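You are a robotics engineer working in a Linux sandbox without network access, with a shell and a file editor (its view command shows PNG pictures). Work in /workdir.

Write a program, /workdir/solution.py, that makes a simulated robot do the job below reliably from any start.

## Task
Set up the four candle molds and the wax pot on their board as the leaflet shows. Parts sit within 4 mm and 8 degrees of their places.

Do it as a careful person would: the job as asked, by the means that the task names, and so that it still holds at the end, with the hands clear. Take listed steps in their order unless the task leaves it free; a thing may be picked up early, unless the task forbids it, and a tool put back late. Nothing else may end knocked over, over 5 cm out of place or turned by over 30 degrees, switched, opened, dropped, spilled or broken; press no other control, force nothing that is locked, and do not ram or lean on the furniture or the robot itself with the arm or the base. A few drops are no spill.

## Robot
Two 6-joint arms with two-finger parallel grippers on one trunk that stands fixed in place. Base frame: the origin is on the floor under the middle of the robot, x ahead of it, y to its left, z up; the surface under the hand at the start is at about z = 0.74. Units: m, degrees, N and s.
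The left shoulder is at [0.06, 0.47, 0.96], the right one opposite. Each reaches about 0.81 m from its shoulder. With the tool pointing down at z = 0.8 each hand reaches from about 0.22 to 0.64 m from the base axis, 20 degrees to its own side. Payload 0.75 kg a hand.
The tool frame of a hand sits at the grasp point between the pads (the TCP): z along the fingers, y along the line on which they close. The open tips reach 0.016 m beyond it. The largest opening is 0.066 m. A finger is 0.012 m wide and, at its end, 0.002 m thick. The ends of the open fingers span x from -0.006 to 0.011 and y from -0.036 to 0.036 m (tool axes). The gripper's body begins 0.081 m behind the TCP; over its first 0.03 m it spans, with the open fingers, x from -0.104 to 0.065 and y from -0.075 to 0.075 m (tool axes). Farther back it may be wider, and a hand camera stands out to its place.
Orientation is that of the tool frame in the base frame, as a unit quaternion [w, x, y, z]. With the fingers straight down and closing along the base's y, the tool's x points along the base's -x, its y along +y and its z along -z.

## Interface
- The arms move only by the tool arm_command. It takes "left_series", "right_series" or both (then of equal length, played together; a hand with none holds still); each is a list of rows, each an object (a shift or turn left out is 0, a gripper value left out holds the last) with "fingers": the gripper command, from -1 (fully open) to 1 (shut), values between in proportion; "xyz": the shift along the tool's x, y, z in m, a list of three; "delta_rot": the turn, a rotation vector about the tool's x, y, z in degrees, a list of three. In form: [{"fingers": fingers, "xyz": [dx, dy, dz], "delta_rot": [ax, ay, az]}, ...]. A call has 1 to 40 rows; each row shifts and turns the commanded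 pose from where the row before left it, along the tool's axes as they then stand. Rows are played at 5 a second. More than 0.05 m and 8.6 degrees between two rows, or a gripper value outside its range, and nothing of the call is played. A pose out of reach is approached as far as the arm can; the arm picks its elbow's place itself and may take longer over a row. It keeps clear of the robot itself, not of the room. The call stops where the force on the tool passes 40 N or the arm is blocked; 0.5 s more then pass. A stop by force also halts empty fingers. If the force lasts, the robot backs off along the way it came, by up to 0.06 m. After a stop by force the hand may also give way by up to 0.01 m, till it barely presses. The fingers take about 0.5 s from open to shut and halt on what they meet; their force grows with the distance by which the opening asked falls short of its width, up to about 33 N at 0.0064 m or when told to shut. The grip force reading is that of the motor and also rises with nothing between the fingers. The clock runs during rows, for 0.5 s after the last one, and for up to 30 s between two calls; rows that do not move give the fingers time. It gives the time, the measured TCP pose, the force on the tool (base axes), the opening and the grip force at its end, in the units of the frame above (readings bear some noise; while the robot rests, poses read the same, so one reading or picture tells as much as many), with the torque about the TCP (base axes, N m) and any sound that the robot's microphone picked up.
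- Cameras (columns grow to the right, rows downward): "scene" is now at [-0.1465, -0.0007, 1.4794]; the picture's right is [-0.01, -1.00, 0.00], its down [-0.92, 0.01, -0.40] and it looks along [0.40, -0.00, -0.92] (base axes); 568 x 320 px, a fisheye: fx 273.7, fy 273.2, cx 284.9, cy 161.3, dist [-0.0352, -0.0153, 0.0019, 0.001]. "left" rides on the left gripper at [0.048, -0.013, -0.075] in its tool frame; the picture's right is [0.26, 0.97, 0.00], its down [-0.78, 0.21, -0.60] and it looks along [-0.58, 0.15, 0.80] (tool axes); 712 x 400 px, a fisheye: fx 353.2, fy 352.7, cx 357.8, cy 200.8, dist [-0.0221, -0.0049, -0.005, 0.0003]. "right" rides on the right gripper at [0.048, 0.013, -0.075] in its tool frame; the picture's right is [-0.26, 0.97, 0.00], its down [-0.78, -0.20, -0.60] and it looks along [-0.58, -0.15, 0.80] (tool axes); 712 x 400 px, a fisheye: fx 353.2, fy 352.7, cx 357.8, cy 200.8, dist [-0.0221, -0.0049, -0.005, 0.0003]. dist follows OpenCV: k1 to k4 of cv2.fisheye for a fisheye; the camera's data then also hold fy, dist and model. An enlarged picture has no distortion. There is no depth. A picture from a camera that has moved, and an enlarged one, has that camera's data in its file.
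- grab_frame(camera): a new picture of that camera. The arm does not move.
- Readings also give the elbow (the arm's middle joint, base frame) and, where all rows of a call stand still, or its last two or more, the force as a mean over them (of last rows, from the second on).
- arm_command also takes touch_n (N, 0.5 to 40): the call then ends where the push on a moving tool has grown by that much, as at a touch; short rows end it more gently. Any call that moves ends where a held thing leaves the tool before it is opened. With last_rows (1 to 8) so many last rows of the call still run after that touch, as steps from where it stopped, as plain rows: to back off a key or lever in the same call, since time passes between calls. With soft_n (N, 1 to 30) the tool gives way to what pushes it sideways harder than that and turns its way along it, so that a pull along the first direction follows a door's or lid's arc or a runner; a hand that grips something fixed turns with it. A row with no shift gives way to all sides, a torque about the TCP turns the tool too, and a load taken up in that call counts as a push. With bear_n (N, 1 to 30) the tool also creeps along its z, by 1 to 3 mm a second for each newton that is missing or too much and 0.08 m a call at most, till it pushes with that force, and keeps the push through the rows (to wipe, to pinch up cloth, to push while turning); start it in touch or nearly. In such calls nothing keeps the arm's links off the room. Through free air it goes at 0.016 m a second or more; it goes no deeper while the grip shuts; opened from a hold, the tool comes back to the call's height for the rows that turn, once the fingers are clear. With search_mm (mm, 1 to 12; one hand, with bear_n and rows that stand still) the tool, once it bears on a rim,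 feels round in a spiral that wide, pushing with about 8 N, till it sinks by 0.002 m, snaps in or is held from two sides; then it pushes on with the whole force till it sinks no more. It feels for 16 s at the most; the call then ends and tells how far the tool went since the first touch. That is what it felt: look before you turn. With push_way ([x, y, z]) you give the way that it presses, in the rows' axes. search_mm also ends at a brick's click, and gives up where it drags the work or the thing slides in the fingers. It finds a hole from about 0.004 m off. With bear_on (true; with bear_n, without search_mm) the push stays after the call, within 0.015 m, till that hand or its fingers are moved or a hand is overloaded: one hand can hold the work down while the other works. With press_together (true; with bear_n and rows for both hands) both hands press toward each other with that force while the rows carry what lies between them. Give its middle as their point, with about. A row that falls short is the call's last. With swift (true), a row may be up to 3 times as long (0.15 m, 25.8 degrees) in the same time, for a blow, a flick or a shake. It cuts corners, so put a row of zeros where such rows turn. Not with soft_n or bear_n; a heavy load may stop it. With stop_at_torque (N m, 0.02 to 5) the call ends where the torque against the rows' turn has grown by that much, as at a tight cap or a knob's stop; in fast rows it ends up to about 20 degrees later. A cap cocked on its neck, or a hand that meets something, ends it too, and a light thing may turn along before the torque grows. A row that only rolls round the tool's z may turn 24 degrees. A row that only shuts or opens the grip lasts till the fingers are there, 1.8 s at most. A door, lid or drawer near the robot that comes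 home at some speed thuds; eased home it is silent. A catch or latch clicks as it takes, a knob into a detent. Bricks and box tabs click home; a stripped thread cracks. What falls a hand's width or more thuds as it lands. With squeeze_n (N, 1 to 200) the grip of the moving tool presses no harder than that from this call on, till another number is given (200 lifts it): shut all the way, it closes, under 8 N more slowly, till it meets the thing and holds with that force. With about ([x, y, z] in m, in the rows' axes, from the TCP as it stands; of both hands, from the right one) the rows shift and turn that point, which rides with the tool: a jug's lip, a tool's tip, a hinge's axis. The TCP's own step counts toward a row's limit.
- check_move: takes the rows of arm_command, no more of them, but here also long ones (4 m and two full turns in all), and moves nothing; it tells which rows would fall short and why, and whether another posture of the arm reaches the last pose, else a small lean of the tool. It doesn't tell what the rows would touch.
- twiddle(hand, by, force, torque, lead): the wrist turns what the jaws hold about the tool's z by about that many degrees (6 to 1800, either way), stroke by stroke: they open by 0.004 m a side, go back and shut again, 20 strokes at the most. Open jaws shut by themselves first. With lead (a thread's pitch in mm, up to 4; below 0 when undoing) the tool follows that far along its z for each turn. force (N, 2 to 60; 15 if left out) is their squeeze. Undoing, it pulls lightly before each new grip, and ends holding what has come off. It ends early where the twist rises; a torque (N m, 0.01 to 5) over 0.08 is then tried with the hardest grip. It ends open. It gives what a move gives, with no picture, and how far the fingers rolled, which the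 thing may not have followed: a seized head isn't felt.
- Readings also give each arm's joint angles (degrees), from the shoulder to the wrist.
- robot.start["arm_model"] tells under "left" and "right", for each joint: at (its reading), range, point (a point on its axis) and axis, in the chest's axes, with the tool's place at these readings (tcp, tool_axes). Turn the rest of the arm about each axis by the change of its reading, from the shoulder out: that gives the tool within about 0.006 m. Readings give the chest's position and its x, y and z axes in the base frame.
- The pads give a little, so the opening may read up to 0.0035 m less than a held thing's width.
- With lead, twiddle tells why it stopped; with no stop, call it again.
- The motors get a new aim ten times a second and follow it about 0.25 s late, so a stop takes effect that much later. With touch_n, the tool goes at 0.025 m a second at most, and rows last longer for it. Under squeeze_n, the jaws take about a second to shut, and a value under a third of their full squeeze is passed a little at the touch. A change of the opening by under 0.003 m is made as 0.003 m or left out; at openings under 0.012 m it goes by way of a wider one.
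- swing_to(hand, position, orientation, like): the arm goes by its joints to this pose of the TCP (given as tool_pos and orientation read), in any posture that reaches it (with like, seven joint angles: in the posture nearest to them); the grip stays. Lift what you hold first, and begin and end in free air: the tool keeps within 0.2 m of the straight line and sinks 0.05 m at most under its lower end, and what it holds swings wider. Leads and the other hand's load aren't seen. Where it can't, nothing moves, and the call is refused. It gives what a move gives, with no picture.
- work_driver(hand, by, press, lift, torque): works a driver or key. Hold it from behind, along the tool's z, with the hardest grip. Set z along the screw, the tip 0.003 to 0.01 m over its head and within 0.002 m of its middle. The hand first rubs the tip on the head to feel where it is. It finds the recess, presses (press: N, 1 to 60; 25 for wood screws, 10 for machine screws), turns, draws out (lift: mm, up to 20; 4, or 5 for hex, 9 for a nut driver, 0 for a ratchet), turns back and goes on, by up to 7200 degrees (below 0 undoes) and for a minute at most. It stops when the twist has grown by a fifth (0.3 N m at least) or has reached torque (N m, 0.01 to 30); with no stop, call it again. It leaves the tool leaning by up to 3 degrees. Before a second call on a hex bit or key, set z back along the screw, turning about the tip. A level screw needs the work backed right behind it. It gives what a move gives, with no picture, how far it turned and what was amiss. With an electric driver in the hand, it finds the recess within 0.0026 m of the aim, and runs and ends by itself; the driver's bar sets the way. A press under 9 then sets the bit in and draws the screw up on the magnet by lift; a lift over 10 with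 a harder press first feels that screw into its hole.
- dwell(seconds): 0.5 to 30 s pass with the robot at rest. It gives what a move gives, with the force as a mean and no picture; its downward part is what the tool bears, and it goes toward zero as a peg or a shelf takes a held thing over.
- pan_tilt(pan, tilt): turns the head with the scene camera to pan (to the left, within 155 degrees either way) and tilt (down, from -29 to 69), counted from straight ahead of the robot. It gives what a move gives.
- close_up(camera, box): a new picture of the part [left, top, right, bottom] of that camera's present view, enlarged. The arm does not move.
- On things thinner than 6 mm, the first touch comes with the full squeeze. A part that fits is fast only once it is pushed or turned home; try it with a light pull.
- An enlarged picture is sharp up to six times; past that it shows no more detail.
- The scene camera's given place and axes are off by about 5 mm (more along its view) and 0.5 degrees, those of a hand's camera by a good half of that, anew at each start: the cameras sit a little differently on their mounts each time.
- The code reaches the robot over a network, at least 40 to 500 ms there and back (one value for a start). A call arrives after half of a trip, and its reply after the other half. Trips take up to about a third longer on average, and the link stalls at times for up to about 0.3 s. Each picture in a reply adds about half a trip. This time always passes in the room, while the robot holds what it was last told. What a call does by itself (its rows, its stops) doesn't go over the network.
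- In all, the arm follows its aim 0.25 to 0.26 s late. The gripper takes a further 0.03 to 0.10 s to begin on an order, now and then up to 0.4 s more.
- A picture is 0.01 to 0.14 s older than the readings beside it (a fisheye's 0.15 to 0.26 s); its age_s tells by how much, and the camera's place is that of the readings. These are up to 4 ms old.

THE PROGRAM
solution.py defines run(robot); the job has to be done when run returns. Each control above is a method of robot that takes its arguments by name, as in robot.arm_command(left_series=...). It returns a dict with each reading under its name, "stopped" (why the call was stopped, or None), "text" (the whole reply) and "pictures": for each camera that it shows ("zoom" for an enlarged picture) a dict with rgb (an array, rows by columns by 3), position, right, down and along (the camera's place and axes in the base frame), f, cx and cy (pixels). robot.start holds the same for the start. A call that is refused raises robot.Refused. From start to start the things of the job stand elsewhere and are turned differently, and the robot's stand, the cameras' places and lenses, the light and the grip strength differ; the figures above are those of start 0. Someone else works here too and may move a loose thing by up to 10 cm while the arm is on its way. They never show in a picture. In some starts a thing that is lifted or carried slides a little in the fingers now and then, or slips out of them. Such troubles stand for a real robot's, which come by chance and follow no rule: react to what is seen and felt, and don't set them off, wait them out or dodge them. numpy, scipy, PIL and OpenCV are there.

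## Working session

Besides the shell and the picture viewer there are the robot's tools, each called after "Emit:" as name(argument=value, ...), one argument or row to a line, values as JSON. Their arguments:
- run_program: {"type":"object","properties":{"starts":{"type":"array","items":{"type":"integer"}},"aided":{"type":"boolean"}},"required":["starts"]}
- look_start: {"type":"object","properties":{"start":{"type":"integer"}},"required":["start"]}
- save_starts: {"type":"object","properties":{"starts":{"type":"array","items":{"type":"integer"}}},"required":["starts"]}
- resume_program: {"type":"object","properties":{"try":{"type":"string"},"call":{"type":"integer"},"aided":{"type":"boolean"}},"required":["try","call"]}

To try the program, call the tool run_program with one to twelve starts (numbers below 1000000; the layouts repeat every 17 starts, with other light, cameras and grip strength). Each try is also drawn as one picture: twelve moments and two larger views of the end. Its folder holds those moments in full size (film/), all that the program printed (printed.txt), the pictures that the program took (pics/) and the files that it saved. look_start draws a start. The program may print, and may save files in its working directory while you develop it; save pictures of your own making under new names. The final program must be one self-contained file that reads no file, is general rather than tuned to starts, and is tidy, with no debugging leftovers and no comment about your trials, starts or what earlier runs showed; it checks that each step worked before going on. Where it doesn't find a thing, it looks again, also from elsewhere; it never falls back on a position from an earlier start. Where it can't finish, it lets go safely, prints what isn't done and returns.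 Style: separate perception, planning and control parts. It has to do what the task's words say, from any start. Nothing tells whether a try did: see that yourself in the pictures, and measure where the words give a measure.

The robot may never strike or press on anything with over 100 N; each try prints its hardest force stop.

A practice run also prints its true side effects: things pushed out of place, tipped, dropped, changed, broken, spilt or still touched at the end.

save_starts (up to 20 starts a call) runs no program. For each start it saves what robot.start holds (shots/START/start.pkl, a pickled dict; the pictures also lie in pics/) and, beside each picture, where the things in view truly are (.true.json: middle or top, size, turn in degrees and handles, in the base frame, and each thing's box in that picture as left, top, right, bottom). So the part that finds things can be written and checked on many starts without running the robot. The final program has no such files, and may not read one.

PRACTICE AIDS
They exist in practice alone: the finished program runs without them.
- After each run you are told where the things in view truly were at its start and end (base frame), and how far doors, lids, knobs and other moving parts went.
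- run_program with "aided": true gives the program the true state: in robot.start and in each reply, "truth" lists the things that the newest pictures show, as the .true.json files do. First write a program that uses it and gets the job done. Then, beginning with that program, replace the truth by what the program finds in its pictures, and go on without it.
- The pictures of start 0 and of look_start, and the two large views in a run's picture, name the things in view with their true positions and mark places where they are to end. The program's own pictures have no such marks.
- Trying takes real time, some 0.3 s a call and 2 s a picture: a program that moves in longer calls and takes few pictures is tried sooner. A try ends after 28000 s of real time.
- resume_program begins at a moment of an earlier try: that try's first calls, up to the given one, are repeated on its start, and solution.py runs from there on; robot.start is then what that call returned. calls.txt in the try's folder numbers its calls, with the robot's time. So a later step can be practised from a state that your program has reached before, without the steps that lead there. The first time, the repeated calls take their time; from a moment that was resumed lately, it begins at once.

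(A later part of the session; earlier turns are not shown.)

```bash
cd /workdir; cat src/32_eyes.py src/60_control.py
```

```text
# ======================================================================================================================
# Perception: keeping track of the scene
# ======================================================================================================================

INVENTORY = [RACK, BLOCK, POT, SEAL, COLLAR, BRIDGE] + [SHORT_PIN] * 3 + [BAR] * 3 + [MOLD] * 3
PANEL_FACE = np.array(list(itertools.product((-15, 0, 15), (0,), (80, 90)))) * MM
STRIPS = ((0.16, 0.66), (-0.28, 0.32), (-0.64, -0.14))


class Trouble(Exception):
    """A step didn't work."""


class Scene:
    """What is known of the things on the table."""

    def __init__(self):
        self.board, self.leaflet = Thing(BOARD, np.eye(4), lost=True), Thing(LEAFLET, upright(0.76, 0, TABLE_Z))
        self.all = [self.board, self.leaflet] + [Thing(kind, np.eye(4), lost=True) for kind in INVENTORY]
        self.placed, self.footprints = {}, []

    def things(self):
        return [thing for thing in self.all if not thing.lost and not (isinstance(thing.base, Thing) and thing.base.lost)]

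    def lost(self):
        return [thing for thing in self.all if thing.lost]

    def loose(self, kind):
        return [thing for thing in self.things() if thing.kind is kind and thing not in self.placed.values()]

    def seat(self, place):
        return self.board.pose @ place.seat

    def cloud(self, without=None):
        return np.vstack([thing.skin() for thing in self.things() if thing is not without])


class Eyes:
    """Takes pictures and brings the scene and the arms' calibrations up to date with them.

    Once a hand's camera is calibrated, its pose is taken as it is reckoned, and what it sees is moved to match.
    """

    def __init__(self, link, scene):
        self.link, self.scene, self.head = link, scene, None
        self.lenses = {name: Lens(picture) for name, picture in link.readings["pictures"].items()}

    def view(self, name, camera, points, margin):
        box = self.lenses[name].box_round(carry(inverse(camera.pose), points), margin)
        return View(self.link.call("close_up", camera=name, box=box)["pictures"]["zoom"], camera)

    def hand_view(self, arm, points, margin):
        """A picture of the points from a hand's camera, and all that may hide something in it."""
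        camera = Body(arm.pose @ arm.mount)
        fingers = Body(inverse(arm.mount), fingers_shape(round(arm.width(), 3)), camera)
        return self.view(arm.side, camera, points, margin), [*self.scene.things(), fingers]

    def survey(self):
        """Looks for all lost things from the head."""
        first = self.head is None
        if first:
            self.link.call("pan_tilt", pan=0, tilt=50)
            self.head = Body(camera_pose(self.link.call("grab_frame", camera="scene")["pictures"]["scene"]))
        views = [self.view("scene", self.head, np.array(list(itertools.product((0.24, 0.78), ys, (0.74, 0.8)))), 0)
                 for ys in STRIPS]
        if self.scene.board.lost:
            self.find_board(views, first)
        if first:
            self.find_leaflet(views[1])
        self.find_lost(views)

    def find_board(self, views, with_head):
        board = self.scene.board
        for found in search(views[1:2], BOARD, 1, []):
            board.pose = found.pose
        doubts = {board: sliding(board, 20, 5)}
        if with_head:
            doubts[self.head] = Doubt(self.head, self.head.pose, spread((4, 4, 7), 0.5))
        sightings = [Sighting(view, board, self.scene.placed.values()) for view in views]
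        fit(sightings, doubts, (4 * MM, 2 * MM, 1 * MM))
        board.lost = sightings[1].merit() < 0.44

    def find_leaflet(self, view):
        leaflet = self.scene.leaflet
        sighting = Sighting(view, leaflet)
        leaflet.pose = sighting.sweep(leaflet.pose, spread((160, 250, 0), (0, 0, 30)), 8 * MM, 30000) @ leaflet.pose
        fit([sighting], {leaflet: sliding(leaflet, 20, 5)}, (10 * MM, 5 * MM, 3 * MM))

    def find_lost(self, views):
        scene = self.scene
        for kind in dict.fromkeys(thing.kind for thing in scene.lost() if thing is not scene.board):
            lost = [thing for thing in scene.lost() if thing.kind is kind]
            for thing, (found, merit) in zip(lost, search(views, kind, len(lost), scene.things()).items()):
                if merit > 0.44:
                    thing.base, thing.local, thing.lost = None, found.pose, False
                    scene.footprints.append(thing.pose[:2, 3])
                    self.fill_holder(views, thing)

    def fill_holder(self, views, holder):
        """Adds the long pin to its block and the panels to their rack; the narrow panels are the dark ones."""
        known = {thing.kind for thing in self.scene.all}
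        if holder.kind is BLOCK and LONG_PIN not in known:
            self.scene.all.append(Thing(LONG_PIN, pose((0, 0, 4 * MM)), holder))
        if holder.kind is RACK and WIDE_PANEL not in known:
            slots = sorted((pose((0, y * MM, 4 * MM)) for y in RACK_SLOTS),
                           key=lambda slot: brightness(views, carry(holder.pose @ slot, PANEL_FACE)))
            self.scene.all += [Thing(kind, slot, holder) for kind, slot in zip([NARROW_PANEL] * 2 + [WIDE_PANEL] * 2, slots)]

    def find_mount(self, arm):
        """Measures where the hand's camera sits, from how it sees the open fingers."""
        camera, fingers = Body(arm.mount), Body(np.eye(4), finger_edges(WIDEST))
        sighting = Sighting(self.view(arm.side, camera, fingers.shape.points[::8] * (1, 0.5, 1), 200), fingers)
        doubts = {camera: Doubt(camera, camera.pose, spread(3, 0.3))}
        camera.pose = inverse(sighting.sweep(np.eye(4), spread(9, 0))) @ camera.pose
        fit([sighting], doubts, (1 * MM, 0.5 * MM, 0.3 * MM))
        if sighting.support() < 0.8:
            raise Trouble(f"the {arm.side} camera doesn't see its fingers")
        arm.mount = camera.pose

    def calibrate(self, arm):
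        """Learns from a look at the board, if that shows it well, how far the arm's readings are off."""
        board = self.scene.board
        view, blockers = self.hand_view(arm, carry(board.pose, board.shape.points[::20]), 200)
        camera, sighting = view.camera, Sighting(view, board, blockers)
        turn = np.clip(3 * np.linalg.norm(arm.calibration.deviations(arm.angles())[3:]) / DEG, 2.5, 9)
        camera.pose = inverse(sighting.sweep(camera.pose, spread(0, turn), 3 * MM, 30000)) @ camera.pose
        sighting.pick_edges()
        if len(sighting.points) > 100:
            pivot = pose(carry(board.pose, sighting.points.mean(axis=0)))
            camera.pose = inverse(sighting.sweep(pivot, spread((9, 9, 12), (2, 2, 1)), 1 * MM, 30000)) @ camera.pose
            covariance = fit([sighting], {camera: Doubt(camera, camera.pose, spread(15, 4))},
                             (3 * MM, 2 * MM, 1.2 * MM, 0.7 * MM, 0.4 * MM))[camera]
            if sighting.support() > 0.7:
                to_tool = step_transfer(inverse(arm.mount))
                arm.calibration.learn(arm.angles(), camera.pose @ inverse(arm.mount), to_tool @ covariance @ to_tool.T)

    def find_base(self, view, blockers, base, spot):
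        """Finds the board or a holder near its known pose, if enough of it is in the picture."""
        known, base.pose = base.pose, upright(*base.pose[:2, 3], TABLE_Z, yaw_of(base.pose))
        sighting = Sighting(view, base, blockers)
        play = spread((4, 4, 1.2), (0.3, 0.3, 0.8)) if base.kind is BOARD else spread((10, 10, 1.2), (0.3, 0.3, 6))
        if len(sighting.points) < 60:
            base.pose = known
        elif sighting.find(pose(spot), play) < 0.35:
            base.lost = True
            raise Trouble(f"the {base.kind.name} isn't where it was")

    def find_part(self, arm, part):
        """Finds a part near its known pose, from the hand that is to take it."""
        holder = part.base if isinstance(part.base, Thing) else None
        shown = [part, holder] if holder and holder.kind is not BOARD else [part]
        view, blockers = self.hand_view(arm, np.vstack([thing.corners() for thing in shown]), 60 / len(shown) ** 2)
        if holder:
            self.find_base(view, blockers, holder, part.pose[:3, 3])
            pivot, play = part.pose, spread((7 if holder.kind is RACK else 1.5, 1.5, 0.4), (3, 3 if holder.kind is BLOCK else 0.5, 1))
        elif part.base:
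            pivot, play = pose(part.middle()), spread(5, 3)
        else:
            pivot, play = pose(part.pose[:3, 3]), spread((14, 14, 1.2), (0.3, 0.3, 10 if part.kind.folds else 0))
        if Sighting(view, part, blockers).find(pivot, play) < 0.4:
            part.lost = not part.base or bool(holder)
            raise Trouble(f"the {part.kind.name} isn't where it was")

    def find_load(self, arm, view, blockers):
        """Finds how the part sits in the fingers: much as it was taken hold of, unless it has plainly slid."""
        load, before, trials = arm.load, arm.load.local, []
        for play in (spread((2, 0.7, 1.5), (2, 6, 2.5)), spread((8, 0.7, 14), (2, 25, 2.5))):
            load.local = arm.first_hold
            trials.append((Sighting(view, load, blockers).find(arm.pose @ pose(FINGER_TIP), play), load.local))
        slid = trials[1][0] > trials[0][0] + 0.12
        support, load.local = trials[slid]
        if support < 0.35:
            load.local = before
            raise Trouble(f"the {load.kind.name} isn't in the hand as it should be")
        if slid:
            arm.first_hold = load.local

    def check_load(self, arm):
        self.find_load(arm, *self.hand_view(arm, arm.load.corners(), 50))

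    def watch(self, arm, base, spot, guides, free):
        """Finds a base round a spot, the parts that are in the given places on it, and how a free load is held."""
        parts = [self.scene.placed[guide] for guide in guides]
        points = np.vstack([spot + np.array(list(itertools.product((-0.06, 0.06), (-0.06, 0.06), (0,)))),
                            *(part.corners() for part in (*parts, arm.load))])
        view, blockers = self.hand_view(arm, points, 25)
        if free:
            self.find_load(arm, view, blockers)
        self.find_base(view, blockers, base, spot)
        for part in parts:
            before = part.local
            if Sighting(view, part, blockers).find(part.pose, spread((1.5, 1.5, 0.5), (2, 2, 3))) < 0.4:
                part.local = before

    def is_seated(self, arm, part, seat):
        """Finds a part that has just been let go at a seat on its base, and tells whether it sits there."""
        spot = (part.base.pose @ seat)[:3, 3]
        part.local = seat
        view, blockers = self.hand_view(arm, np.vstack([part.corners(), spot + 0.05 * np.c_[QUADRANTS, [0] * 4]]), 25)
        self.find_base(view, blockers, part.base, spot)
        support = Sighting(view, part, blockers).find(part.pose, spread((2, 2, 1), (3, 3, 5)))
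        distance, angle = apart(part.local, seat)
        return support > 0.4 and distance < 3.5 * MM and angle < 7 * DEG


def brightness(views, points):
    view = max(views, key=lambda view: view.contains(carry(inverse(view.camera.pose), points)).sum())
    return np.median(sample(view.rgb, view.project(carry(inverse(view.camera.pose), points))[None]).mean(axis=2))
# ======================================================================================================================
# Control
# ======================================================================================================================


class Link:
    """The robot, with its newest readings."""

    def __init__(self, robot):
        self.robot, self.readings, self.Refused = robot, dict(robot.start), robot.Refused

    def call(self, name, **arguments):
        reply = getattr(self.robot, name)(**arguments)
        self.readings.update(reply)
        return reply


class Arm:
    """Moves a soft arm to given joint readings by aiming past its sag and friction, and works its fingers."""
    SOFTNESS = np.array([0.13, 0.155, 0.135, 0.6, 0.5, 0.5]) * DEG      # per newton metre
    FRICTION = np.array([0.12, 0.1, 0.1, 0.13, 0.18, 0.2]) * DEG
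    LOADED_FRICTION = np.array([0, 0.1, 0.085, 0.1, 0.1, 0]) * DEG      # per newton metre
    SLIGHTEST = np.array([0.015, 0.02, 0.03, 0.05, 0.05, 0.1]) * DEG

    def __init__(self, link, side):
        self.link, self.side, self.chain = link, side, Chain(link.readings, side)
        self.mount = inverse(tool_pose(link.readings, side)) @ camera_pose(link.readings["pictures"][side])
        self.calibration, self.aim, self.trim, self.opening = Calibration(self.chain), None, np.zeros(6), WIDEST
        self.load = self.grip = self.first_hold = None

    def angles(self):
        return self.chain.solve(tool_pose(self.link.readings, self.side))

    def width(self):
        return max(0.0, self.link.readings[self.side + "_width"])

    def upward_force(self):
        return self.link.readings[self.side + "_wrist_force"][2]

    @property
    def pose(self):
        """Where the tool truly is."""
        return self.calibration.forward(self.angles())

    def skin(self):
        return carry(self.pose, hand_shape(round(max(self.width(), self.opening) + 10 * MM, 3)).skin)

    def pose_for(self, where):
        """The tool's pose that brings its load to this one."""
        return where @ inverse(self.load.local)

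    def aim_for(self, angles, heading):
        """The pose to command so that the joints come to these angles, each moving up, down or not at all."""
        torques = self.chain.weight_torques(angles)
        lead = heading * (self.FRICTION + self.LOADED_FRICTION * np.abs(torques))
        return self.chain.forward(angles - self.SOFTNESS * torques + lead + self.trim)

    def command(self, rows):
        for first in range(0, len(rows), 40):
            reply = self.link.call("arm_command", **{self.side + "_series": rows[first:first + 40]})
            if reply["stopped"]:
                self.aim = None
                raise Trouble(f"the {self.side} arm was stopped: {reply['stopped']}")

    def take_aim(self):
        """Sets the commanded pose, which no reading tells, to a known one where the arm is."""
        aim = self.aim_for(self.angles(), np.zeros(6))
        position, (x, y, z, w) = aim[:3, 3].round(3), Rotation.from_matrix(aim[:3, :3]).as_quat().round(3).tolist()
        self.link.call("swing_to", hand=self.side, position=position.tolist(), orientation=[w, x, y, z],
                       like=self.link.readings[self.side + "_joint angles"])
        self.aim = pose(position, Rotation.from_quat([x, y, z, w]).as_matrix())

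    def play(self, aims):
        """Commands the poses one after another, in steps that are rounded as the robot takes them."""
        if self.aim is None:
            self.take_aim()
        rows = []
        for aim in aims:
            for left in range(int(max(np.divide(apart(self.aim, aim), (0.049, 8.5 * DEG)))) + 1, 0, -1):
                step = step_between(self.aim, aim) / left
                shift, turn = step[:3].round(4), (step[3:] / DEG).round(2)
                rows.append({"xyz": shift.tolist(), "delta_rot": turn.tolist()})
                self.aim = nudged(self.aim, np.r_[shift, turn * DEG])
        self.command(rows)

    def eased(self, knots, pace):
        """Joint angles for the rows of a move through the knots that starts and ends gently."""
        tools = [self.chain.forward(angles) for angles in knots]
        lengths = np.cumsum([0] + [max(*np.divide(apart(*pair), (0.034, 7 * DEG)), 1e-6) for pair in zip(tools, tools[1:])])
        times = np.linspace(0, 1, int(1.5 * lengths[-1] / pace) + 2)[1:]
        return np.transpose([np.interp(times ** 2 * (3 - 2 * times) * lengths[-1], lengths, joint) for joint in knots.T])

    def follow(self, sections, pace=1.0, free=True):
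        """Moves through sections of joint angles. In free air it learns from how far each joint ends off."""
        path = [self.angles()]
        for section in sections:
            if len(section):
                path.extend(self.eased(np.vstack([path[-1], section]), pace))
        headings, reached = np.zeros((len(path), 6)), path[0]
        for i, angles in enumerate(path[1:], 1):
            moves = np.abs(angles - reached) > self.SLIGHTEST
            headings[i], reached = np.where(moves, np.sign(angles - reached), headings[i - 1]), np.where(moves, angles, reached)
        aims = [self.aim_for(angles, heading) for angles, heading in zip(path[1:], headings[1:])]
        self.play(aims + aims[-1:] * 2 + [self.aim_for(path[-1], np.zeros(6))])
        if free:
            short = np.clip(path[-1] - self.angles(), -0.4 * DEG, 0.4 * DEG)
            self.trim = np.clip(self.trim + 0.1 * short, -0.5 * DEG, 0.5 * DEG)

    def move(self, tool, pace=0.5, free=True):
        """Moves the tool on a straight line."""
        start = self.pose
        step = step_between(start, tool)
        shares = np.linspace(0, 1, int(np.linalg.norm(step[:3]) / 0.01) + 2)[1:]
        path = np.array([self.calibration.solve(nudged(start, step * share)) for share in shares])
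        if not (np.isfinite(path).all() and (path > self.chain.low).all() and (path < self.chain.high).all()):
            raise Trouble(f"the {self.side} arm doesn't reach there")
        self.follow([path], pace, free)

    def miss(self, tool, point):
        """How far the hand is from a pose, mainly by the level distance at a point of the tool's frame."""
        now = self.pose
        return np.linalg.norm(np.r_[(carry(now, point) - carry(tool, point)) * (1, 1, 0.4), 0.02 * apart(now, tool)[1]])

    def settle(self, tool, point, tolerance, free=True):
        """Repeats the move to a pose till the hand is near enough, asking a little less each time."""
        for attempt in range(10):
            if self.miss(tool, point) > tolerance + attempt * 0.1 * MM:
                self.move(tool, free=free)

    def set_fingers(self, opening):
        if opening != self.opening:
            self.opening = opening
            self.command([{"fingers": 1 - 2 * opening / WIDEST}])
```

```bash
cd /workdir; cat src/70_job.py; cat tools/dbg.py tools/ed.py tools/t42.py tools/pl.py tools/dry.py tools/build.py tools/skip.py
```

```text
# ======================================================================================================================
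# The job
# ======================================================================================================================

PARKED = np.array([-21, -18.5, 115.5, 0, 83, -21]) * DEG
TRIED_OFFSETS = np.array([(0, 0, 0), (0, 0, 0), (1, 1, 0), (-1, -1, 0), (0, 0, 0), (1, -1, 0), (-1, 1, 0), (0, 0, 0)]) * MM
MOST_SETBACKS = 6


class Job:
    def __init__(self, robot):
        self.link, self.scene, self.places = Link(robot), Scene(), leaflet_steps()
        self.arms = [Arm(self.link, side) for side in ("left", "right")]
        self.eyes, self.planner = Eyes(self.link, self.scene), Planner(self.scene, self.arms)

    def run(self):
        for arm in self.arms:
            arm.follow([np.linspace(arm.angles(), PARKED, 30)[1:]])
            self.eyes.find_mount(arm)
        self.eyes.survey()
        for arm in self.arms[::-1]:
            self.calibrate(arm)
        self.work()

    def work(self):
        setbacks = 0
        while (place := self.planner.next_place(self.places)) and setbacks < MOST_SETBACKS:
            try:
                self.fill(place)
            except Trouble as trouble:
                print(f"Setback: {trouble}")
                setbacks += 1
                self.recover()
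        for arm in self.arms:
            self.park(arm)

    def recover(self):
        for arm in self.arms:
            if arm.load and arm.width() < 1.5 * MM:
                arm.load.put_on(None)
                arm.load.lost, arm.load = True, None
            if arm.load:
                raise Trouble("still loaded")
            if np.abs(arm.angles() - PARKED).max() > 5 * DEG:
                arm.move(backed(arm.pose, 30 * MM))
                self.park(arm)
        self.eyes.survey()
        if self.scene.lost():
            raise Trouble("still lost")

    def travel(self, arm, angles, others=()):
        arm.follow(self.planner.route(arm, angles, others), 0.6 if arm.load else 1.0)

    def park(self, arm):
        if np.abs(arm.angles() - PARKED).max() > 5 * DEG:
            self.travel(arm, PARKED)

    def go(self, arm, tool, others=()):
        """Brings a hand to a pose over the top of everything, with the other hand out of the way unless it is given."""
        for other in self.arms:
            if other is not arm and not others:
                self.park(other)
        angles = arm.calibration.solve(tool)
        if not np.isfinite(angles).all():
            raise Trouble(f"the {arm.side} arm doesn't reach there")
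        self.travel(arm, angles, others)

    def calibrate(self, arm):
        tried = []
        while len(arm.calibration.samples) < 5:
            if len(tried) == 10:
                raise Trouble(f"the {arm.side} camera doesn't find the board")
            tried.append(self.planner.calibration_posture(arm, tried))
            self.go(arm, arm.calibration.forward(tried[-1]))
            self.eyes.calibrate(arm)

    def fill(self, place):
        part = self.planner.part_for(place, self.places)
        plan = self.planner.plan(part, place)
        seat = inverse(self.scene.board.pose) @ plan.put.where
        self.take(plan.take, part)
        for giving, taking in plan.meetings:
            self.hand_over(giving, taking)
        if plan.arrives:
            self.insert(plan.put.arm, self.scene.board, seat, place.gates)
            self.scene.placed[place] = part
        else:
            self.set_aside(plan.put.arm, plan.put.where)

    def close_on(self, arm, grip, part):
        """Goes in from the stand-off and shuts the fingers on the part, which they centre and square up."""
        tool, tips = part.pose @ grip.tool, pose(FINGER_TIP)
        arm.settle(backed(tool, STAND_OFF / 2), FINGER_TIP, 1.2 * MM)
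        arm.move(tool, 0.3)
        arm.settle(tool, FINGER_TIP, 0.8 * MM)
        arm.set_fingers(0.0)
        if not max(1.5 * MM, grip.width - 4.5 * MM) < arm.width() < grip.width + 2.5 * MM:
            arm.set_fingers(grip.opening)
            raise Trouble(f"the fingers missed the {part.kind.name}")
        off = step_between(tips, inverse(arm.pose) @ tool @ tips) * (1, 0, 1, 0, 1, 0)
        arm.load, arm.grip, arm.first_hold = part, grip, nudged(tips, off) @ inverse(grip.tool @ tips)
        part.base, part.local = arm, arm.first_hold

    def take(self, stance, part):
        arm, part.pose = stance.arm, stance.where
        arm.set_fingers(stance.grip.opening)
        self.go(arm, backed(stance.tool(), STAND_OFF))
        self.eyes.find_part(arm, part)
        self.close_on(arm, stance.grip, part)
        arm.move(raised(arm.pose, LIFT), 0.25, free=False)
        self.eyes.check_load(arm)

    def let_go(self, arm):
        arm.load = None
        arm.set_fingers(arm.grip.opening)
        arm.move(backed(arm.pose, STAND_OFF), 0.4)

    def hand_over(self, giving, taking):
        giver, taker, part = giving.arm, taking.arm, giving.arm.load
        self.go(giver, giver.pose_for(giving.where))
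        self.eyes.check_load(giver)
        giver.first_hold = part.local = part.local @ inverse(giving.where) @ taking.where
        taker.set_fingers(taking.grip.opening)
        self.go(taker, backed(part.pose @ taking.grip.tool, STAND_OFF), [giver.skin()])
        self.eyes.find_part(taker, part)
        self.close_on(taker, taking.grip, part)
        self.let_go(giver)
        giver.move(backed(giver.pose, STAND_OFF))
        self.travel(giver, PARKED, [taker.skin()])
        self.eyes.check_load(taker)

    def set_aside(self, arm, where):
        part = arm.load
        self.go(arm, arm.pose_for(raised(where, HOVER)))
        self.eyes.check_load(arm)
        self.lower(arm, where, 0)
        part.base, part.local = None, upright(*part.pose[:2, 3], TABLE_Z, yaw_of(part.pose))
        self.let_go(arm)

    def lower(self, arm, seat, end):
        """Lowers the load in growing strides to a height above a seat, or till something bears it; gives its height."""
        height = aimed = arm.load.pose[2, 3] - seat[2, 3]
        stride, unloaded = 8 * MM, arm.upward_force()
        while height > end + 1.5 * MM:
            goal = (end or -2.5 * MM) if aimed > end else aimed - 3 * MM
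            aimed, stride = aimed - stride if aimed - stride > goal + 2 * MM else goal, min(stride + 2 * MM, 16 * MM)
            arm.move(arm.pose_for(raised(seat, aimed)), 0.2, free=False)
            height = arm.load.pose[2, 3] - seat[2, 3]
            if height - aimed > (2.5 if arm.upward_force() > unloaded + 4.5 else 9) * MM:
                break
        return height

    def line_up(self, arm, base, seat, gates, gate, height, offset):
        """Brings the load's foot to a height just above a gate, and gives the seat as it has to be aimed for there."""
        free = gate == max(gates)
        for _ in range(3):
            self.eyes.watch(arm, base, raised(base.pose @ seat, gate)[:3, 3], gates[gate], free)
            goal = base.pose @ shifted(seat, self.planner.guides_offset(gates[gate]) + offset)
            tool, foot = arm.pose_for(raised(goal, height)), arm.load.local[:3, 3]
            near = arm.miss(tool, foot) < 2.5 * MM or not free
            arm.settle(tool, foot, (0.6 if near else 1.5) * MM, free)
            if near:
                break
        return goal

    def pass_gate(self, arm, base, seat, gates, gate):
        """Lowers the load through a gate to the next one or to its seat, trying to each side where it is held up."""
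        end, rim = max((other + 3 * MM for other in gates if other < gate), default=0), gate
        for attempt, offset in enumerate(TRIED_OFFSETS):
            goal = self.line_up(arm, base, seat, gates, gate, rim + 3 * MM, offset)
            height = self.lower(arm, goal, end)
            if height < end + np.clip(0.4 * (gate - end), (2.2 + 0.2 * attempt) * MM, 8 * MM):
                return
            rim = max(gate, height)
            arm.move(arm.pose_for(raised(goal, rim + 4 * MM)), free=False)
        raise Trouble(f"the {arm.load.kind.name} doesn't go in")

    def insert(self, arm, base, seat, gates):
        part = arm.load
        self.go(arm, arm.pose_for(raised(base.pose @ seat, max(gates) + HOVER)))
        for gate in sorted(gates, reverse=True):
            self.pass_gate(arm, base, seat, gates, gate)
        part.put_on(base)
        self.let_go(arm)
        if not self.eyes.is_seated(arm, part, seat):
            print(f"the {part.kind.name} doesn't sit in its place")


def run(robot):
    Job(robot).run()
# ---- debug harness ----
import pickle, io, os, time, traceback, sys
np.set_printoptions(precision=2, suppress=True, linewidth=220)
class DBG:
    out=None; n=0; k=0; job=None; truth={}; depth=0; log=[]; sight=[]; dir='.'; cpu=0; snap=True
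def tr(*a):
    J=DBG.job
    DBG.out.write('%4d %6.1f '%(DBG.n,J.link.readings.get('t',0) if J else 0)+'  '*DBG.depth+' '.join(str(x) for x in a)+'\n'); DBG.out.flush()
def mm(v): return '('+' '.join('%.1f'%(x*1e3) for x in np.ravel(v))+')'
def dg(v): return '('+' '.join('%.1f'%(x/DEG) for x in np.ravel(v))+')'
def _names():
    N={}
    for k,v in list(globals().items()):
        if isinstance(v,Kind):
            N[id(v)]=('K',k); N[id(v.shape)]=('S',k)
            for i,g in enumerate(v.grips): N[id(g)]=('G',k,i)
    return N
class _P(pickle.Pickler):
    def persistent_id(s,o):
        if o is s.robot: return ('R',)
        if o is s.robot.Refused: return ('X',)
        if isinstance(o,View): return ('N',)
        if isinstance(o,Place): return ('P',[i for i,p in enumerate(DBG.job.places) if p is o][0]) if any(p is o for p in DBG.job.places) else None
        return s.N.get(id(o))
class _U(pickle.Unpickler):
    def persistent_load(s,p):
        g=globals()
        return {'R':lambda:s.robot,'X':lambda:s.robot.Refused,'N':lambda:None,'K':lambda:g[p[1]],'S':lambda:g[p[1]].shape,'G':lambda:g[p[1]].grips[p[2]],'P':lambda:s.places[p[1]]}[p[0]]()
    def find_class(s,m,n): return globals()[n] if n in globals() and isinstance(globals()[n],type) and not m.startswith(('numpy','scipy')) else super().find_class(m,n)
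def freeze(obj):
    J=DBG.job; f=io.BytesIO(); p=_P(f); p.robot=J.link.robot; p.N=_names()
    keep=J.link.readings; J.link.readings={k:v for k,v in keep.items() if k not in('pictures','truth','text')}
    import types
    m=sys.modules.get(Job.__module__)
    if m is None or getattr(m,'Job',None) is not Job:
        m=types.ModuleType(Job.__module__) if m is None else m; sys.modules[Job.__module__]=m
        for k,v in globals().items():
            if isinstance(v,type): setattr(m,k,v)
    try: p.dump(obj)
    finally: J.link.readings=keep
    return f.getvalue()
def thaw(b,robot):
    u=_U(io.BytesIO(b)); u.robot=robot; u.places=leaflet_steps(); return u.load()
_call=Link.call
def call(self,name,**a):
    r=_call(self,name,**a); DBG.n+=1
    if r.get('truth'):
        for t in r['truth']: DBG.truth[t['name'],t.get('id',tuple(np.round(t['centre'],2)))]=t
        DBG.last=r['truth']
    e={k:v for k,v in r.items() if k!='pictures'}
    e['pictures']={c:{**{k:v for k,v in p.items() if k!='rgb'},'png':cv2.imencode('.png',p['rgb'][:,:,::-1])[1] if not os.path.isdir('pics') else None} for c,p in (r.get('pictures') or {}).items()}
    DBG.log.append((name,a,e))
    if r.get('stopped'): tr('STOPPED',r['stopped'])
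    if 'heard' in r.get('text','') or 'sound' in r.get('text',''): tr('SOUND',[l for l in r['text'].split('\n') if 'heard' in l or 'sound' in l])
    return r
Link.call=call
_si=Sighting.__init__
def si(self,*a,**k): _si(self,*a,**k); DBG.sight.append(self)
Sighting.__init__=si
def overlay(sightings,gamma=0.7,scale=1,raw=False):
    view=sightings[0].view
    im=(255*(view.rgb/255).clip(0,1)**gamma).astype(np.uint8)
    if scale!=1: im=cv2.resize(im,None,fx=scale,fy=scale,interpolation=cv2.INTER_CUBIC)
    for s in ([] if raw else sightings):
        s.pick_edges(most=1500)
        if len(s.points)==0: continue
        s.measure(4)
        ok=((np.abs(s.offsets)<max(1.2,0.3*MM*s.scale()))&(s.weights>0.3)).any(axis=1)
        for p,o in zip(s.pixels,ok): cv2.circle(im,tuple((((p+0.5)*scale-0.5)*16).astype(int)),20,(0,255,255) if o else (255,0,255),-1,cv2.LINE_AA,4)
    return im
TN={'board':'mold board','wide panel':'side panel','narrow panel':'side panel','collar':'clamp collar','bridge':'long bridge'}
def true_board():
    for t in getattr(DBG,'last',[]):
        if t['name']=='mold board': DBG.tb=t
    t=getattr(DBG,'tb',None)
    if t is None: return None
    y=t['yaw']*DEG; y+=np.pi*round((yaw_of(DBG.job.scene.board.pose)-y)/np.pi)
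    return upright(*t['centre'][:2],TABLE_Z,y)
def vs_truth(thing):
    B=true_board()
    if B is None: return ''
    W=B@inverse(DBG.job.scene.board.pose); P=W@thing.pose
    c=carry(P,thing.shape.middle)
    ts=[t for t in DBG.last if t['name']==TN.get(thing.kind.name,thing.kind.name)]
    if not ts: return ''
    t=min(ts,key=lambda t:np.linalg.norm(np.array(t['centre'])-c))
    e=B[:3,:3].T@(c-np.array(t['centre']))
    if np.linalg.norm(e)>0.04: return ''
    return 'ERR %s yaw %.1f tilt %.1f/%s'%(mm(e),wrapped(yaw_of(P)-t['yaw']*DEG,np.pi/2)/DEG if thing.kind.folds else 0,lean_of(P)/DEG,t.get('tilt'))
def inb(p):
    r=inverse(DBG.job.scene.board.pose)@p
    return mm(r[:3,3])+dg([np.arctan2(r[0,2],r[2,2]),np.arctan2(r[1,2],r[2,2]),yaw_of(r)])
def wrap_eye(name):
    f=getattr(Eyes,name)
    def g(self,*a,**k):
        DBG.sight=[]; n0=DBG.n; sc=DBG.job.scene
        if DBG.snap:
            os.makedirs('snap',exist_ok=True); open('snap/%04d_%s.pkl'%(n0+1,name),'wb').write(freeze((DBG.job,a,k)))
        arm=a[0] if a and isinstance(a[0],Arm) else None
        before={t:t.pose for t in sc.all}; lost=sc.lost(); hold=arm.load.local if arm and arm.load else None; t0=time.process_time(); res='RAISED'; tool=arm.pose if arm else None
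        try:
            res=f(self,*a,**k); return res
        finally:
            dt=time.process_time()-t0
            if lost:
                for t in sc.all:
                    if t in lost or t not in before: tr('  ',t.kind.name,'LOST' if t.lost else mm(t.pose[:3,3])+dg([yaw_of(t.pose),lean_of(t.pose)])+' '+vs_truth(t))
            if arm is None:
                DBG.sight=[Sighting(v,t,sc.things()) for v in dict.fromkeys(s.view for s in list(DBG.sight)) for t in sc.things()]
                tr(name.upper(),'%.1fs'%dt)
            ss=list({(id(s.view),id(s.thing)):s for s in DBG.sight}.values()); txt=[]
            if arm:
                for s in ss:
                    th=s.thing
                    if not isinstance(th,Thing): txt.append('b%.2f/%d'%(s.support(),len(s.points)))
                    elif th not in before: continue
                    elif th.kind in (BOARD,RACK,BLOCK):
                        c=carry(inverse(before[th]),arm.pose[:3,3])*(1,1,0)
                        txt.append('%s%.2f/%d'%(th.kind.name[0],s.support(),len(s.points))+mm(carry(th.pose,c)-carry(before[th],c)))
                    elif th is arm.load:
                        d=step_between(hold,th.local)
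                        txt+=['L%.2f/%d'%(s.support(),len(s.points)),'dh'+mm(d[:3])+dg(d[3:]),'@'+inb(th.pose),vs_truth(th)]
                    else: txt+=['| %s %.2f/%d'%(th.kind.name[:6],s.support(),len(s.points)),'@'+inb(th.pose),vs_truth(th)]
                if name=='calibrate':
                    d=step_between(tool,arm.pose); txt.append('dT'+mm(d[:3])+'%.1f'%(np.linalg.norm(d[3:])/DEG))
                tr(name.upper(),arm.side[0],*txt,'%.1fs'%dt,'' if res is None else res)
            for i,v in enumerate(dict.fromkeys(s.view for s in ss)):
                os.makedirs('ov',exist_ok=True)
                cv2.imwrite('ov/%04d_%s.jpg'%(n0+1+i,name),overlay([s for s in ss if s.view is v and (s.thing in sc.all or not isinstance(s.thing,Thing))] or ss[:1])[:,:,::-1],[1,92])
    setattr(Eyes,name,g)
for _n in ('survey','find_mount','calibrate','find_part','check_load','watch','is_seated'): wrap_eye(_n)
def wrap(cls,name,pre=None,post=None):
    f=getattr(cls,name)
    def g(self,*a,**k):
        if pre: tr(name,pre(self,*a,**k))
        n0=DBG.n; DBG.depth+=bool(pre)
        try: r=f(self,*a,**k)
        finally: DBG.depth-=bool(pre)
        if post:
            m=post(self,r,DBG.n-n0,*a,**k)
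            if m is not None: tr(name,m)
        return r
    setattr(cls,name,g)
def sdesc(st):
    T=st.tool();q=st.arm.calibration.solve(T)/DEG
    return '%s lean%.0f c%.1f w%.0f q%s'%(st.arm.side[0],np.arccos(-T[2,2])/DEG,st.cost,st.grip.width*1e3,q.round().astype(int))
def frc(arm): return 'F'+str(np.array(arm.link.readings[arm.side+'_wrist_force']).round(0).astype(int))
def _fill(s,place):
    if DBG.snap:
        os.makedirs('snap',exist_ok=True); open('snap/%04d_fill.pkl'%DBG.n,'wb').write(freeze(DBG.job))
    return '%s %s'%(place.kind.name,mm(place.seat[:3,3]))
wrap(Job,'fill',_fill); wrap(Job,'pass_gate',lambda s,arm,base,seat,gates,gate:mm(gate)); wrap(Job,'recover',lambda s,*a:'')
wrap(Job,'take',lambda s,st,p:sdesc(st)); wrap(Job,'insert',lambda s,arm,base,seat,g:sdesc(Stance(arm,arm.grip,base.pose@seat,0))); wrap(Job,'set_aside',lambda s,arm,w:sdesc(Stance(arm,arm.grip,w,0))); wrap(Job,'hand_over',lambda s,a,b:sdesc(a)+' -> '+sdesc(b))
wrap(Job,'lower',None,lambda s,r,n,arm,goal,h:'n%d to %.1f off%s @%s %s %s'%(n,h*1e3,mm(arm.load.pose[:3,3]-goal[:3,3]),inb(arm.load.pose),frc(arm),vs_truth(arm.load) if 0 else ''))
wrap(Arm,'settle',None,lambda s,r,n,tool,point,tol,free=1:'n%d off%s %.1f %s'%(n,mm(carry(s.pose,point)-carry(tool,point)),apart(s.pose,tool)[1]/DEG,frc(s)))
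wrap(Arm,'set_fingers',None,lambda s,r,n,o:'%.1f -> %.1f g%.1f %s'%(o*1e3,s.width()*1e3,s.link.readings[s.side+'_gripper_force'],frc(s)) if n else None)
_print=print
def print(*a):
    _print(*a)
    if DBG.out: tr('PRINT',*a)
def run(robot):
    DBG.out=open('trace.txt','w'); t0=time.process_time()
    try:
        if RESUME:
            DBG.job=thaw(RESUME[1],robot); DBG.n=RESUME[0]; DBG.job.link.readings.update(robot.start); DBG.job.work()
        else:
            DBG.job=Job(robot); DBG.last=robot.start.get('truth') or []; DBG.job.run()
    except BaseException as e:
        tr(traceback.format_exc()); print('EXC',repr(e))
    finally:
        print('placed',len(DBG.job.scene.placed),'calls',DBG.n,'t',DBG.job.link.readings.get('t'),'cpu',round(time.process_time()-t0))
        pickle.dump(DBG.log,open('calls.pkl','wb'))
RESUME=None
def sub(p,a,b,new):
    p='/workdir/'+p;s=open(p).read();i=s.index(a);j=s.index(b,i) if b else len(s);open(p,'w').write(s[:i]+new+s[j:])
def rep(p,a,b,n=1):
    p='/workdir/'+p;s=open(p).read();assert s.count(a)==n or n==0 and a in s,(a,s.count(a));open(p,'w').write(s.replace(a,b))
V,SE,EY,PL,CO,JO,KI,MO,SH,GE,KN=['src/%s.py'%n for n in '30_view 31_search 32_eyes 50_plan 60_control 70_job 22_kinds 21_models 20_shape 10_geometry 40_kin'.split()];DB='tools/dbg.py'
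from pl import *
J=setup(int(sys.argv[1]),int(sys.argv[2]));place=J.planner.next_place(J.places);part=J.planner.part_for(place,J.places);kind=part.kind;cloud=J.scene.cloud(without=part)
seat=J.scene.seat(place);print(seat[:3,3])
for arm in J.arms:
  for g in kind.grips:
    if g.tool[0,0]+g.tool[1,0]>0:
      for w in kind.alike(seat):
        T=w@g.tool
        q=[arm.calibration.solve(x)/DEG for x in (T,raised(T,max(place.gates)+HOVER),backed(T,STAND_OFF))]
        if np.isfinite(q[0]).all(): print(arm.side[0],gd(g),q[0].round(),[x[2].round() for x in q[1:]],'%.1f %.1f'%(clearance(T,g.opening,cloud)*1e3,clearance(T,g.width,cloud)*1e3))
from dry import *
def setup(st,nplaced):
    L=load('../runs/013_start%d'%st);f=Fake(L['start'],[l['pic'] for l in L['log'][:4]]);J=Job(f);J.eyes.survey()
    for _ in range(nplaced):
        p=J.planner.next_place(J.places);t=J.planner.part_for(p,J.places);t.base,t.local=J.scene.board,p.seat;J.scene.placed[p]=t
    return J
def gd(g):
    return 'w%.0f c%s ax%s'%(g.width*1e3,(carry(g.tool,FINGER_TIP)*1e3).round().astype(int),g.tool[:3,2].round(2))
if __name__=='__main__':
    J=setup(int(sys.argv[1]),int(sys.argv[2]));place=J.planner.next_place(J.places);part=J.planner.part_for(place,J.places);kind=part.kind;cloud=J.scene.cloud(without=part)
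    print(kind.name,part.pose[:3,3],yaw_of(part.pose)/DEG,'->',J.scene.seat(place)[:3,3],yaw_of(J.scene.seat(place))/DEG)
    blind=[blind_cost(kind,g) for g in kind.grips]
    for arm in J.arms:
        for nm,s in (('take',Stances(arm,kind,part.pose,LIFT,cloud)),('put',Stances(arm,kind,J.scene.seat(place),max(place.gates)+HOVER,cloud,blind))):
            a=s.all();print(arm.side,nm,len(a))
            for st in a[:int(sys.argv[3])]: print('   ',desc(st),gd(st.grip),st.grip.cost)
from ba import *
import sys,time,pickle,os
class Fake:
    Refused=RuntimeError
    def __init__(s,start,pics):
        s.start=start;s.pics=pics;s.ch={h:Chain(start,h) for h in('left','right')}
        s.q={h:s.ch[h].solve(tool_pose(start,h)) for h in s.ch};s.aim={};s.t=0;s.w={h:0.066 for h in s.ch};s.n=0;s.held=0
    def rep(s):
        r={'stopped':None};s.n+=1
        for h in s.ch:
            T=s.ch[h].forward(s.q[h]);x,y,z,w=Rotation.from_matrix(T[:3,:3]).as_quat()
            r[h+'_tool_pos']=T[:3,3];r[h+'_orientation']=[w,x,y,z];r[h+'_width']=s.w[h];r[h+'_wrist_force']=[0,0,0]
        return r
    def go(s,h):
        u=s.ch[h].solve(s.aim[h]);assert np.isfinite(u).all(),'aim out of reach'
        g=s.ch[h].weight_torques(s.q[h]);b=Arm.FRICTION+Arm.LOADED_FRICTION*abs(g);c=u+Arm.SOFTNESS*g
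        s.q[h]=np.clip(s.q[h],c-b,c+b)
    def swing_to(s,hand,position,orientation,like):
        w,x,y,z=orientation;s.aim[hand]=pose(position,Rotation.from_quat([x,y,z,w]).as_matrix());s.go(hand);return s.rep()
    def arm_command(s,**k):
        for n,rows in k.items():
            h=n[:-7];s.t+=0.8+0.2*len(rows)
            for r in rows:
                if 'fingers' in r: s.w[h]=0.033*(1-r['fingers']) or s.held
                if 'xyz' in r: s.aim[h]=nudged(s.aim[h],np.r_[r['xyz'],np.array(r['delta_rot'])*DEG]);s.go(h)
        return s.rep()
    def pan_tilt(s,**k): return s.rep()
    def grab_frame(s,camera): return {'pictures':{'scene':s.pics.pop(0)}}
    def close_up(s,camera,box): return {'pictures':{'zoom':s.pics.pop(0)}}
def desc(st):
    T=st.tool();q=st.arm.calibration.solve(T)/DEG
    g=st.grip.tool;c=carry(g,FINGER_TIP)*1e3
    return '%s ln%2.0f e%3.0f c%4.1f'%(st.arm.side[0],np.arccos(-T[2,2])/DEG,q[2],st.cost)
def qd(st): return '%s ln%.0f q%s'%(st.arm.side[0],np.arccos(-st.tool()[2,2])/DEG,(st.arm.calibration.solve(st.tool())/DEG).round().astype(int).tolist())
def gd(g): return 'w%.0f z%.0f t%.0f'%(g.width*1e3,carry(g.tool,FINGER_TIP)[2]*1e3,np.arccos(-g.tool[2,2])/DEG)
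def dry(start,pics,name,verbose):
    f=Fake(start,pics);J=Job(f)
    J.eyes.find_mount=lambda a:None
    def cal(arm): arm.calibration.learn(arm.angles(),arm.pose,np.eye(6)*1e-9);return True
    J.eyes.calibrate=cal;J.eyes.find_part=lambda *a:None;J.eyes.check_load=lambda *a:None;J.eyes.watch=lambda *x:None;J.eyes.is_seated=lambda a,p,s:setattr(p,'local',s) or True
    co=J.close_on
    def close_on(arm,grip,part): f.held=grip.width;co(arm,grip,part)
    J.close_on=close_on;pl=J.planner.plan
    def plan(part,place):
        t=time.time();p=pl(part,place);g=p.put.grip
        if verbose or p.meetings or not p.arrives or p.take.cost+p.put.cost+g.cost>9:
            print('  %-14s'%part.kind.name,desc(p.take),'|',desc(p.put),'w%.0f g%.1f'%(g.width*1e3,g.cost),'AIR'+''.join('\n        %s %s -> %s %s'%(qd(a),gd(a.grip),qd(b),gd(b.grip)) for a,b in p.meetings) if p.meetings else '' if p.arrives else 'TABLE',"%.1fs"%(time.time()-t))
        return p
    J.planner.plan=plan;t=time.time();print(name)
    def rec(): raise Trouble("recover")
    J.recover=rec
    try: J.run()
    except Trouble as e: print('  TROUBLE',e)
    print('  calls',f.n,'time',round(f.t),'cpu',round(time.time()-t))
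    return J
if __name__=='__main__':
  for st in map(int,sys.argv[2:]):
    L=load('../runs/013_start%d'%st);dry(L['start'],[l['pic'] for l in L['log'][:4]],st,int(sys.argv[1]))
import glob,sys
def build(out,extra=()):
    parts=[open(f).read().strip('\n') for f in sorted(glob.glob('/workdir/src/[0-9]*.py'))+list(extra)]
    open(out,'w').write('\n\n\n'.join(parts)+'\n')
if __name__=='__main__':
    build('/workdir/tools/S.py')
    if len(sys.argv)>1: build('/workdir/solution.py',[] if sys.argv[1]=='final' else sys.argv[1:])

_work=Job.work
def work(self):
    st=int(os.getcwd().split('start')[-1])
    if st//17%2==1: self.places=self.places[8:]
    _work(self)
Job.work=work
```

```bash
cd /workdir; ls; ls runs | tail -30; ls runs/013_start21; ls shots/4 shots/4/pics; ls view; cd tools; export OMP_NUM_THREADS=1 OPENBLAS_NUM_THREADS=1; python3 build.py; python3 t42.py 21 14
```

```text
pics
runs
shots
solution.py
src
start0
tools
view
013_start23
013_start24
013_start25
013_start26
013_start28
013_start29
013_start32
014_start17
015_start17
016_start17
016_start34
016_start51
017_start17
017_start34
018_start17
019_start17
019_start34
019_start51
020_start17
021_start17
021_start18
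021_start22
021_start34
021_start35
021_start39
022_start17
023_start17
023_start39
023_start42
023_start43
calls.txt
film
film.png
log.pkl
pics
printed.txt
solution.py
shots/4:
pics
start.pkl

shots/4/pics:
000_left.json
000_left.png
000_left.true.json
000_right.json
000_right.png
000_right.true.json
000_scene.json
000_scene.png
000_scene.true.json
a.png
b.png
[ 0.595 -0.035  0.794]
r w16 c[ 0  0 11] ax[-0.71  0.   -0.71] [ 50.  70.  28. -43.  62.  73.] [np.float64(25.0), np.float64(41.0)] 2.9 2.8
r w16 c[ 0  0 11] ax[ 0.64 -0.   -0.77] [  49.   74.   19.  -36.   68. -114.] [np.float64(nan), np.float64(35.0)] 3.2 3.4
r w16 c[ 0  0 11] ax[ 0.71 -0.   -0.71] [  50.   70.   30.  -44.   61. -106.] [np.float64(28.0), np.float64(42.0)] 3.1 2.9
r w58 c[ 0  0 11] ax[-0.   -0.71 -0.71] [ 29.  64.  40.  44.  53. -72.] [np.float64(39.0), np.float64(51.0)] -8.3 -8.3
r w58 c[ 0  0 11] ax[-0.   -0.64 -0.77] [ 30.  67.  33.  36.  58. -64.] [np.float64(29.0), np.float64(44.0)] -9.4 -9.4
r w58 c[ 0  0 11] ax[-0.   -0.57 -0.82] [ 31.  74.  17.  28.  68. -56.] [np.float64(nan), np.float64(35.0)] -5.8 -5.8
r w58 c[ 0  0 11] ax[ 0.    0.57 -0.82] [ 31.  71.  24.  29.  65. 122.] [np.float64(nan), np.float64(38.0)] -28.8 -28.8
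r w58 c[ 0  0 11] ax[ 0.    0.64 -0.77] [ 30.  66.  35.  37.  57. 114.] [np.float64(32.0), np.float64(46.0)] -30.1 -30.1
r w58 c[ 0  0 11] ax[ 0.    0.71 -0.71] [ 29.  64.  42.  45.  52. 106.] [np.float64(41.0), np.float64(52.0)] -30.1 -30.1
```

Emit:
look_start(
  start=21,
)

```text
t: 0.0
left_tool_pos: [0.3803, 0.2889, 1.0552]
left_orientation: [-0.006, 0.001, 1.0, 0.004]
left_wrist_force: [0.4, 0.0, 0.3]
left_moment: [0.02, 0.0, 0.03]
left_width: 0.0659
left_gripper_force: 0.0
left_joint angles: [29.5, 2.2, 0.0, 88.3, 0.0, 90.4, 29.4]
left_elbow: [0.1219, 0.4351, 1.257]
right_tool_pos: [0.3463, -0.064, 1.0129]
right_orientation: [-0.004, -0.003, 1.0, -0.007]
right_wrist_force: [-1.0, -0.3, -0.2]
right_moment: [0.02, 0.01, 0.0]
right_width: 0.0659
right_gripper_force: 0.1
right_joint angles: [54.8, 29.9, 0.0, 55.9, 0.0, 95.3, 54.5]
right_elbow: [0.1759, -0.3059, 1.19]
chest position: [-0.0001, 0.0001, 0.9598]
chest axes: [[1.0, 0.0004, 0.0], [-0.0004, 1.0, 0.0], [0.0, 0.0, 1.0]]
head pan, tilt: [-4.3, 59.6]
pictures: runs/024_start21/pics/000_scene.png, runs/024_start21/pics/000_right.png, runs/024_start21/pics/000_left.png
```

View /workdir/runs/024_start21/pics/000_scene.png

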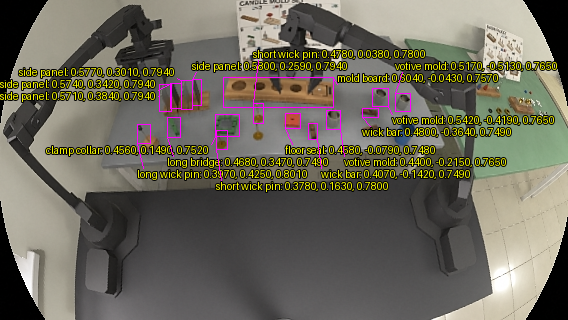

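```bash
cd /workdir; ls runs/013_start21/pics; cat shots/4/pics/000_scene.true.json | head -c 3500
```

```text
000_left.json
000_left.png
000_right.json
000_right.png
000_scene.json
000_scene.png
007_scene.json
007_scene.png
008_zoom.json
008_zoom.png
009_zoom.json
009_zoom.png
010_zoom.json
010_zoom.png
011_zoom.json
011_zoom.png
012_zoom.json
012_zoom.png
013_zoom.json
013_zoom.png
{"time_s": 0.0, "things": [{"name": "mold board", "centre": [0.604, -0.043, 0.757], "size": [0.4, 0.1, 0.034], "yaw": 81.0, "tilt": 0, "foot_top_z": [0.74, 0.774], "box": [190, 106, 297, 136]}, {"name": "floor seal", "centre": [0.458, -0.079, 0.748], "size": [0.049, 0.049, 0.016], "yaw": -9.0, "tilt": 0, "foot_top_z": [0.74, 0.756], "box": [252, 142, 267, 156]}, {"name": "side panel", "centre": [0.571, 0.384, 0.794], "size": [0.059, 0.004, 0.1], "yaw": 4.0, "tilt": 0, "foot_top_z": [0.744, 0.844], "box": [128, 127, 139, 154]}, {"name": "side panel", "centre": [0.574, 0.342, 0.794], "size": [0.049, 0.004, 0.1], "yaw": 4.0, "tilt": 0, "foot_top_z": [0.744, 0.844], "box": [138, 131, 148, 150]}, {"name": "side panel", "centre": [0.577, 0.3, 0.794], "size": [0.059, 0.004, 0.1], "yaw": 4.0, "tilt": 0, "foot_top_z": [0.744, 0.844], "box": [148, 121, 159, 149]}, {"name": "side panel", "centre": [0.58, 0.258, 0.794], "size": [0.049, 0.004, 0.1], "yaw": 4.0, "tilt": 0, "foot_top_z": [0.744, 0.844], "box": [159, 119, 169, 145]}, {"name": "clamp collar", "centre": [0.456, 0.149, 0.752], "size": [0.069, 0.069, 0.024], "yaw": -99.0, "tilt": 0, "foot_top_z": [0.74, 0.764], "box": [185, 151, 207, 172]}, {"name": "long bridge", "centre": [0.468, 0.347, 0.749], "size": [0.08, 0.016, 0.018], "yaw": -150.0, "tilt": 0, "foot_top_z": [0.74, 0.758], "box": [138, 160, 153, 178]}, {"name": "long wick pin", "centre":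 [0.397, 0.425, 0.801], "size": [0.014, 0.014, 0.115], "yaw": -113.0, "tilt": 1, "foot_top_z": [0.744, 0.859], "box": [110, 171, 124, 186]}, {"name": "votive mold", "centre": [0.542, -0.42, 0.765], "size": [0.046, 0.046, 0.05], "yaw": 162.0, "tilt": 0, "foot_top_z": [0.74, 0.79], "box": [336, 105, 351, 122]}, {"name": "short wick pin", "centre": [0.378, 0.163, 0.78], "size": [0.034, 0.034, 0.08], "yaw": 24.0, "tilt": 0, "foot_top_z": [0.74, 0.82], "box": [186, 168, 199, 186]}, {"name": "wick bar", "centre": [0.48, -0.364, 0.749], "size": [0.058, 0.016, 0.018], "yaw": -103.0, "tilt": 0, "foot_top_z": [0.74, 0.758], "box": [326, 127, 343, 133]}, {"name": "votive mold", "centre": [0.44, -0.215, 0.765], "size": [0.046, 0.046, 0.05], "yaw": -64.0, "tilt": 0, "foot_top_z": [0.74, 0.79], "box": [293, 132, 306, 152]}, {"name": "short wick pin", "centre": [0.478, 0.038, 0.78], "size": [0.034, 0.034, 0.08], "yaw": -163.0, "tilt": 0, "foot_top_z": [0.74, 0.82], "box": [221, 137, 232, 156]}, {"name": "wick bar", "centre": [0.407, -0.142, 0.749], "size": [0.058, 0.016, 0.018], "yaw": 2.0, "tilt": 0, "foot_top_z": [0.74, 0.758], "box": [277, 147, 285, 165]}, {"name": "votive mold", "centre": [0.517, -0.513, 0.765], "size": [0.046, 0.046, 0.05], "yaw": 55.0, "tilt": 0, "foot_top_z": [0.74, 0.79], "box": [360, 106, 375, 123]}]}
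```

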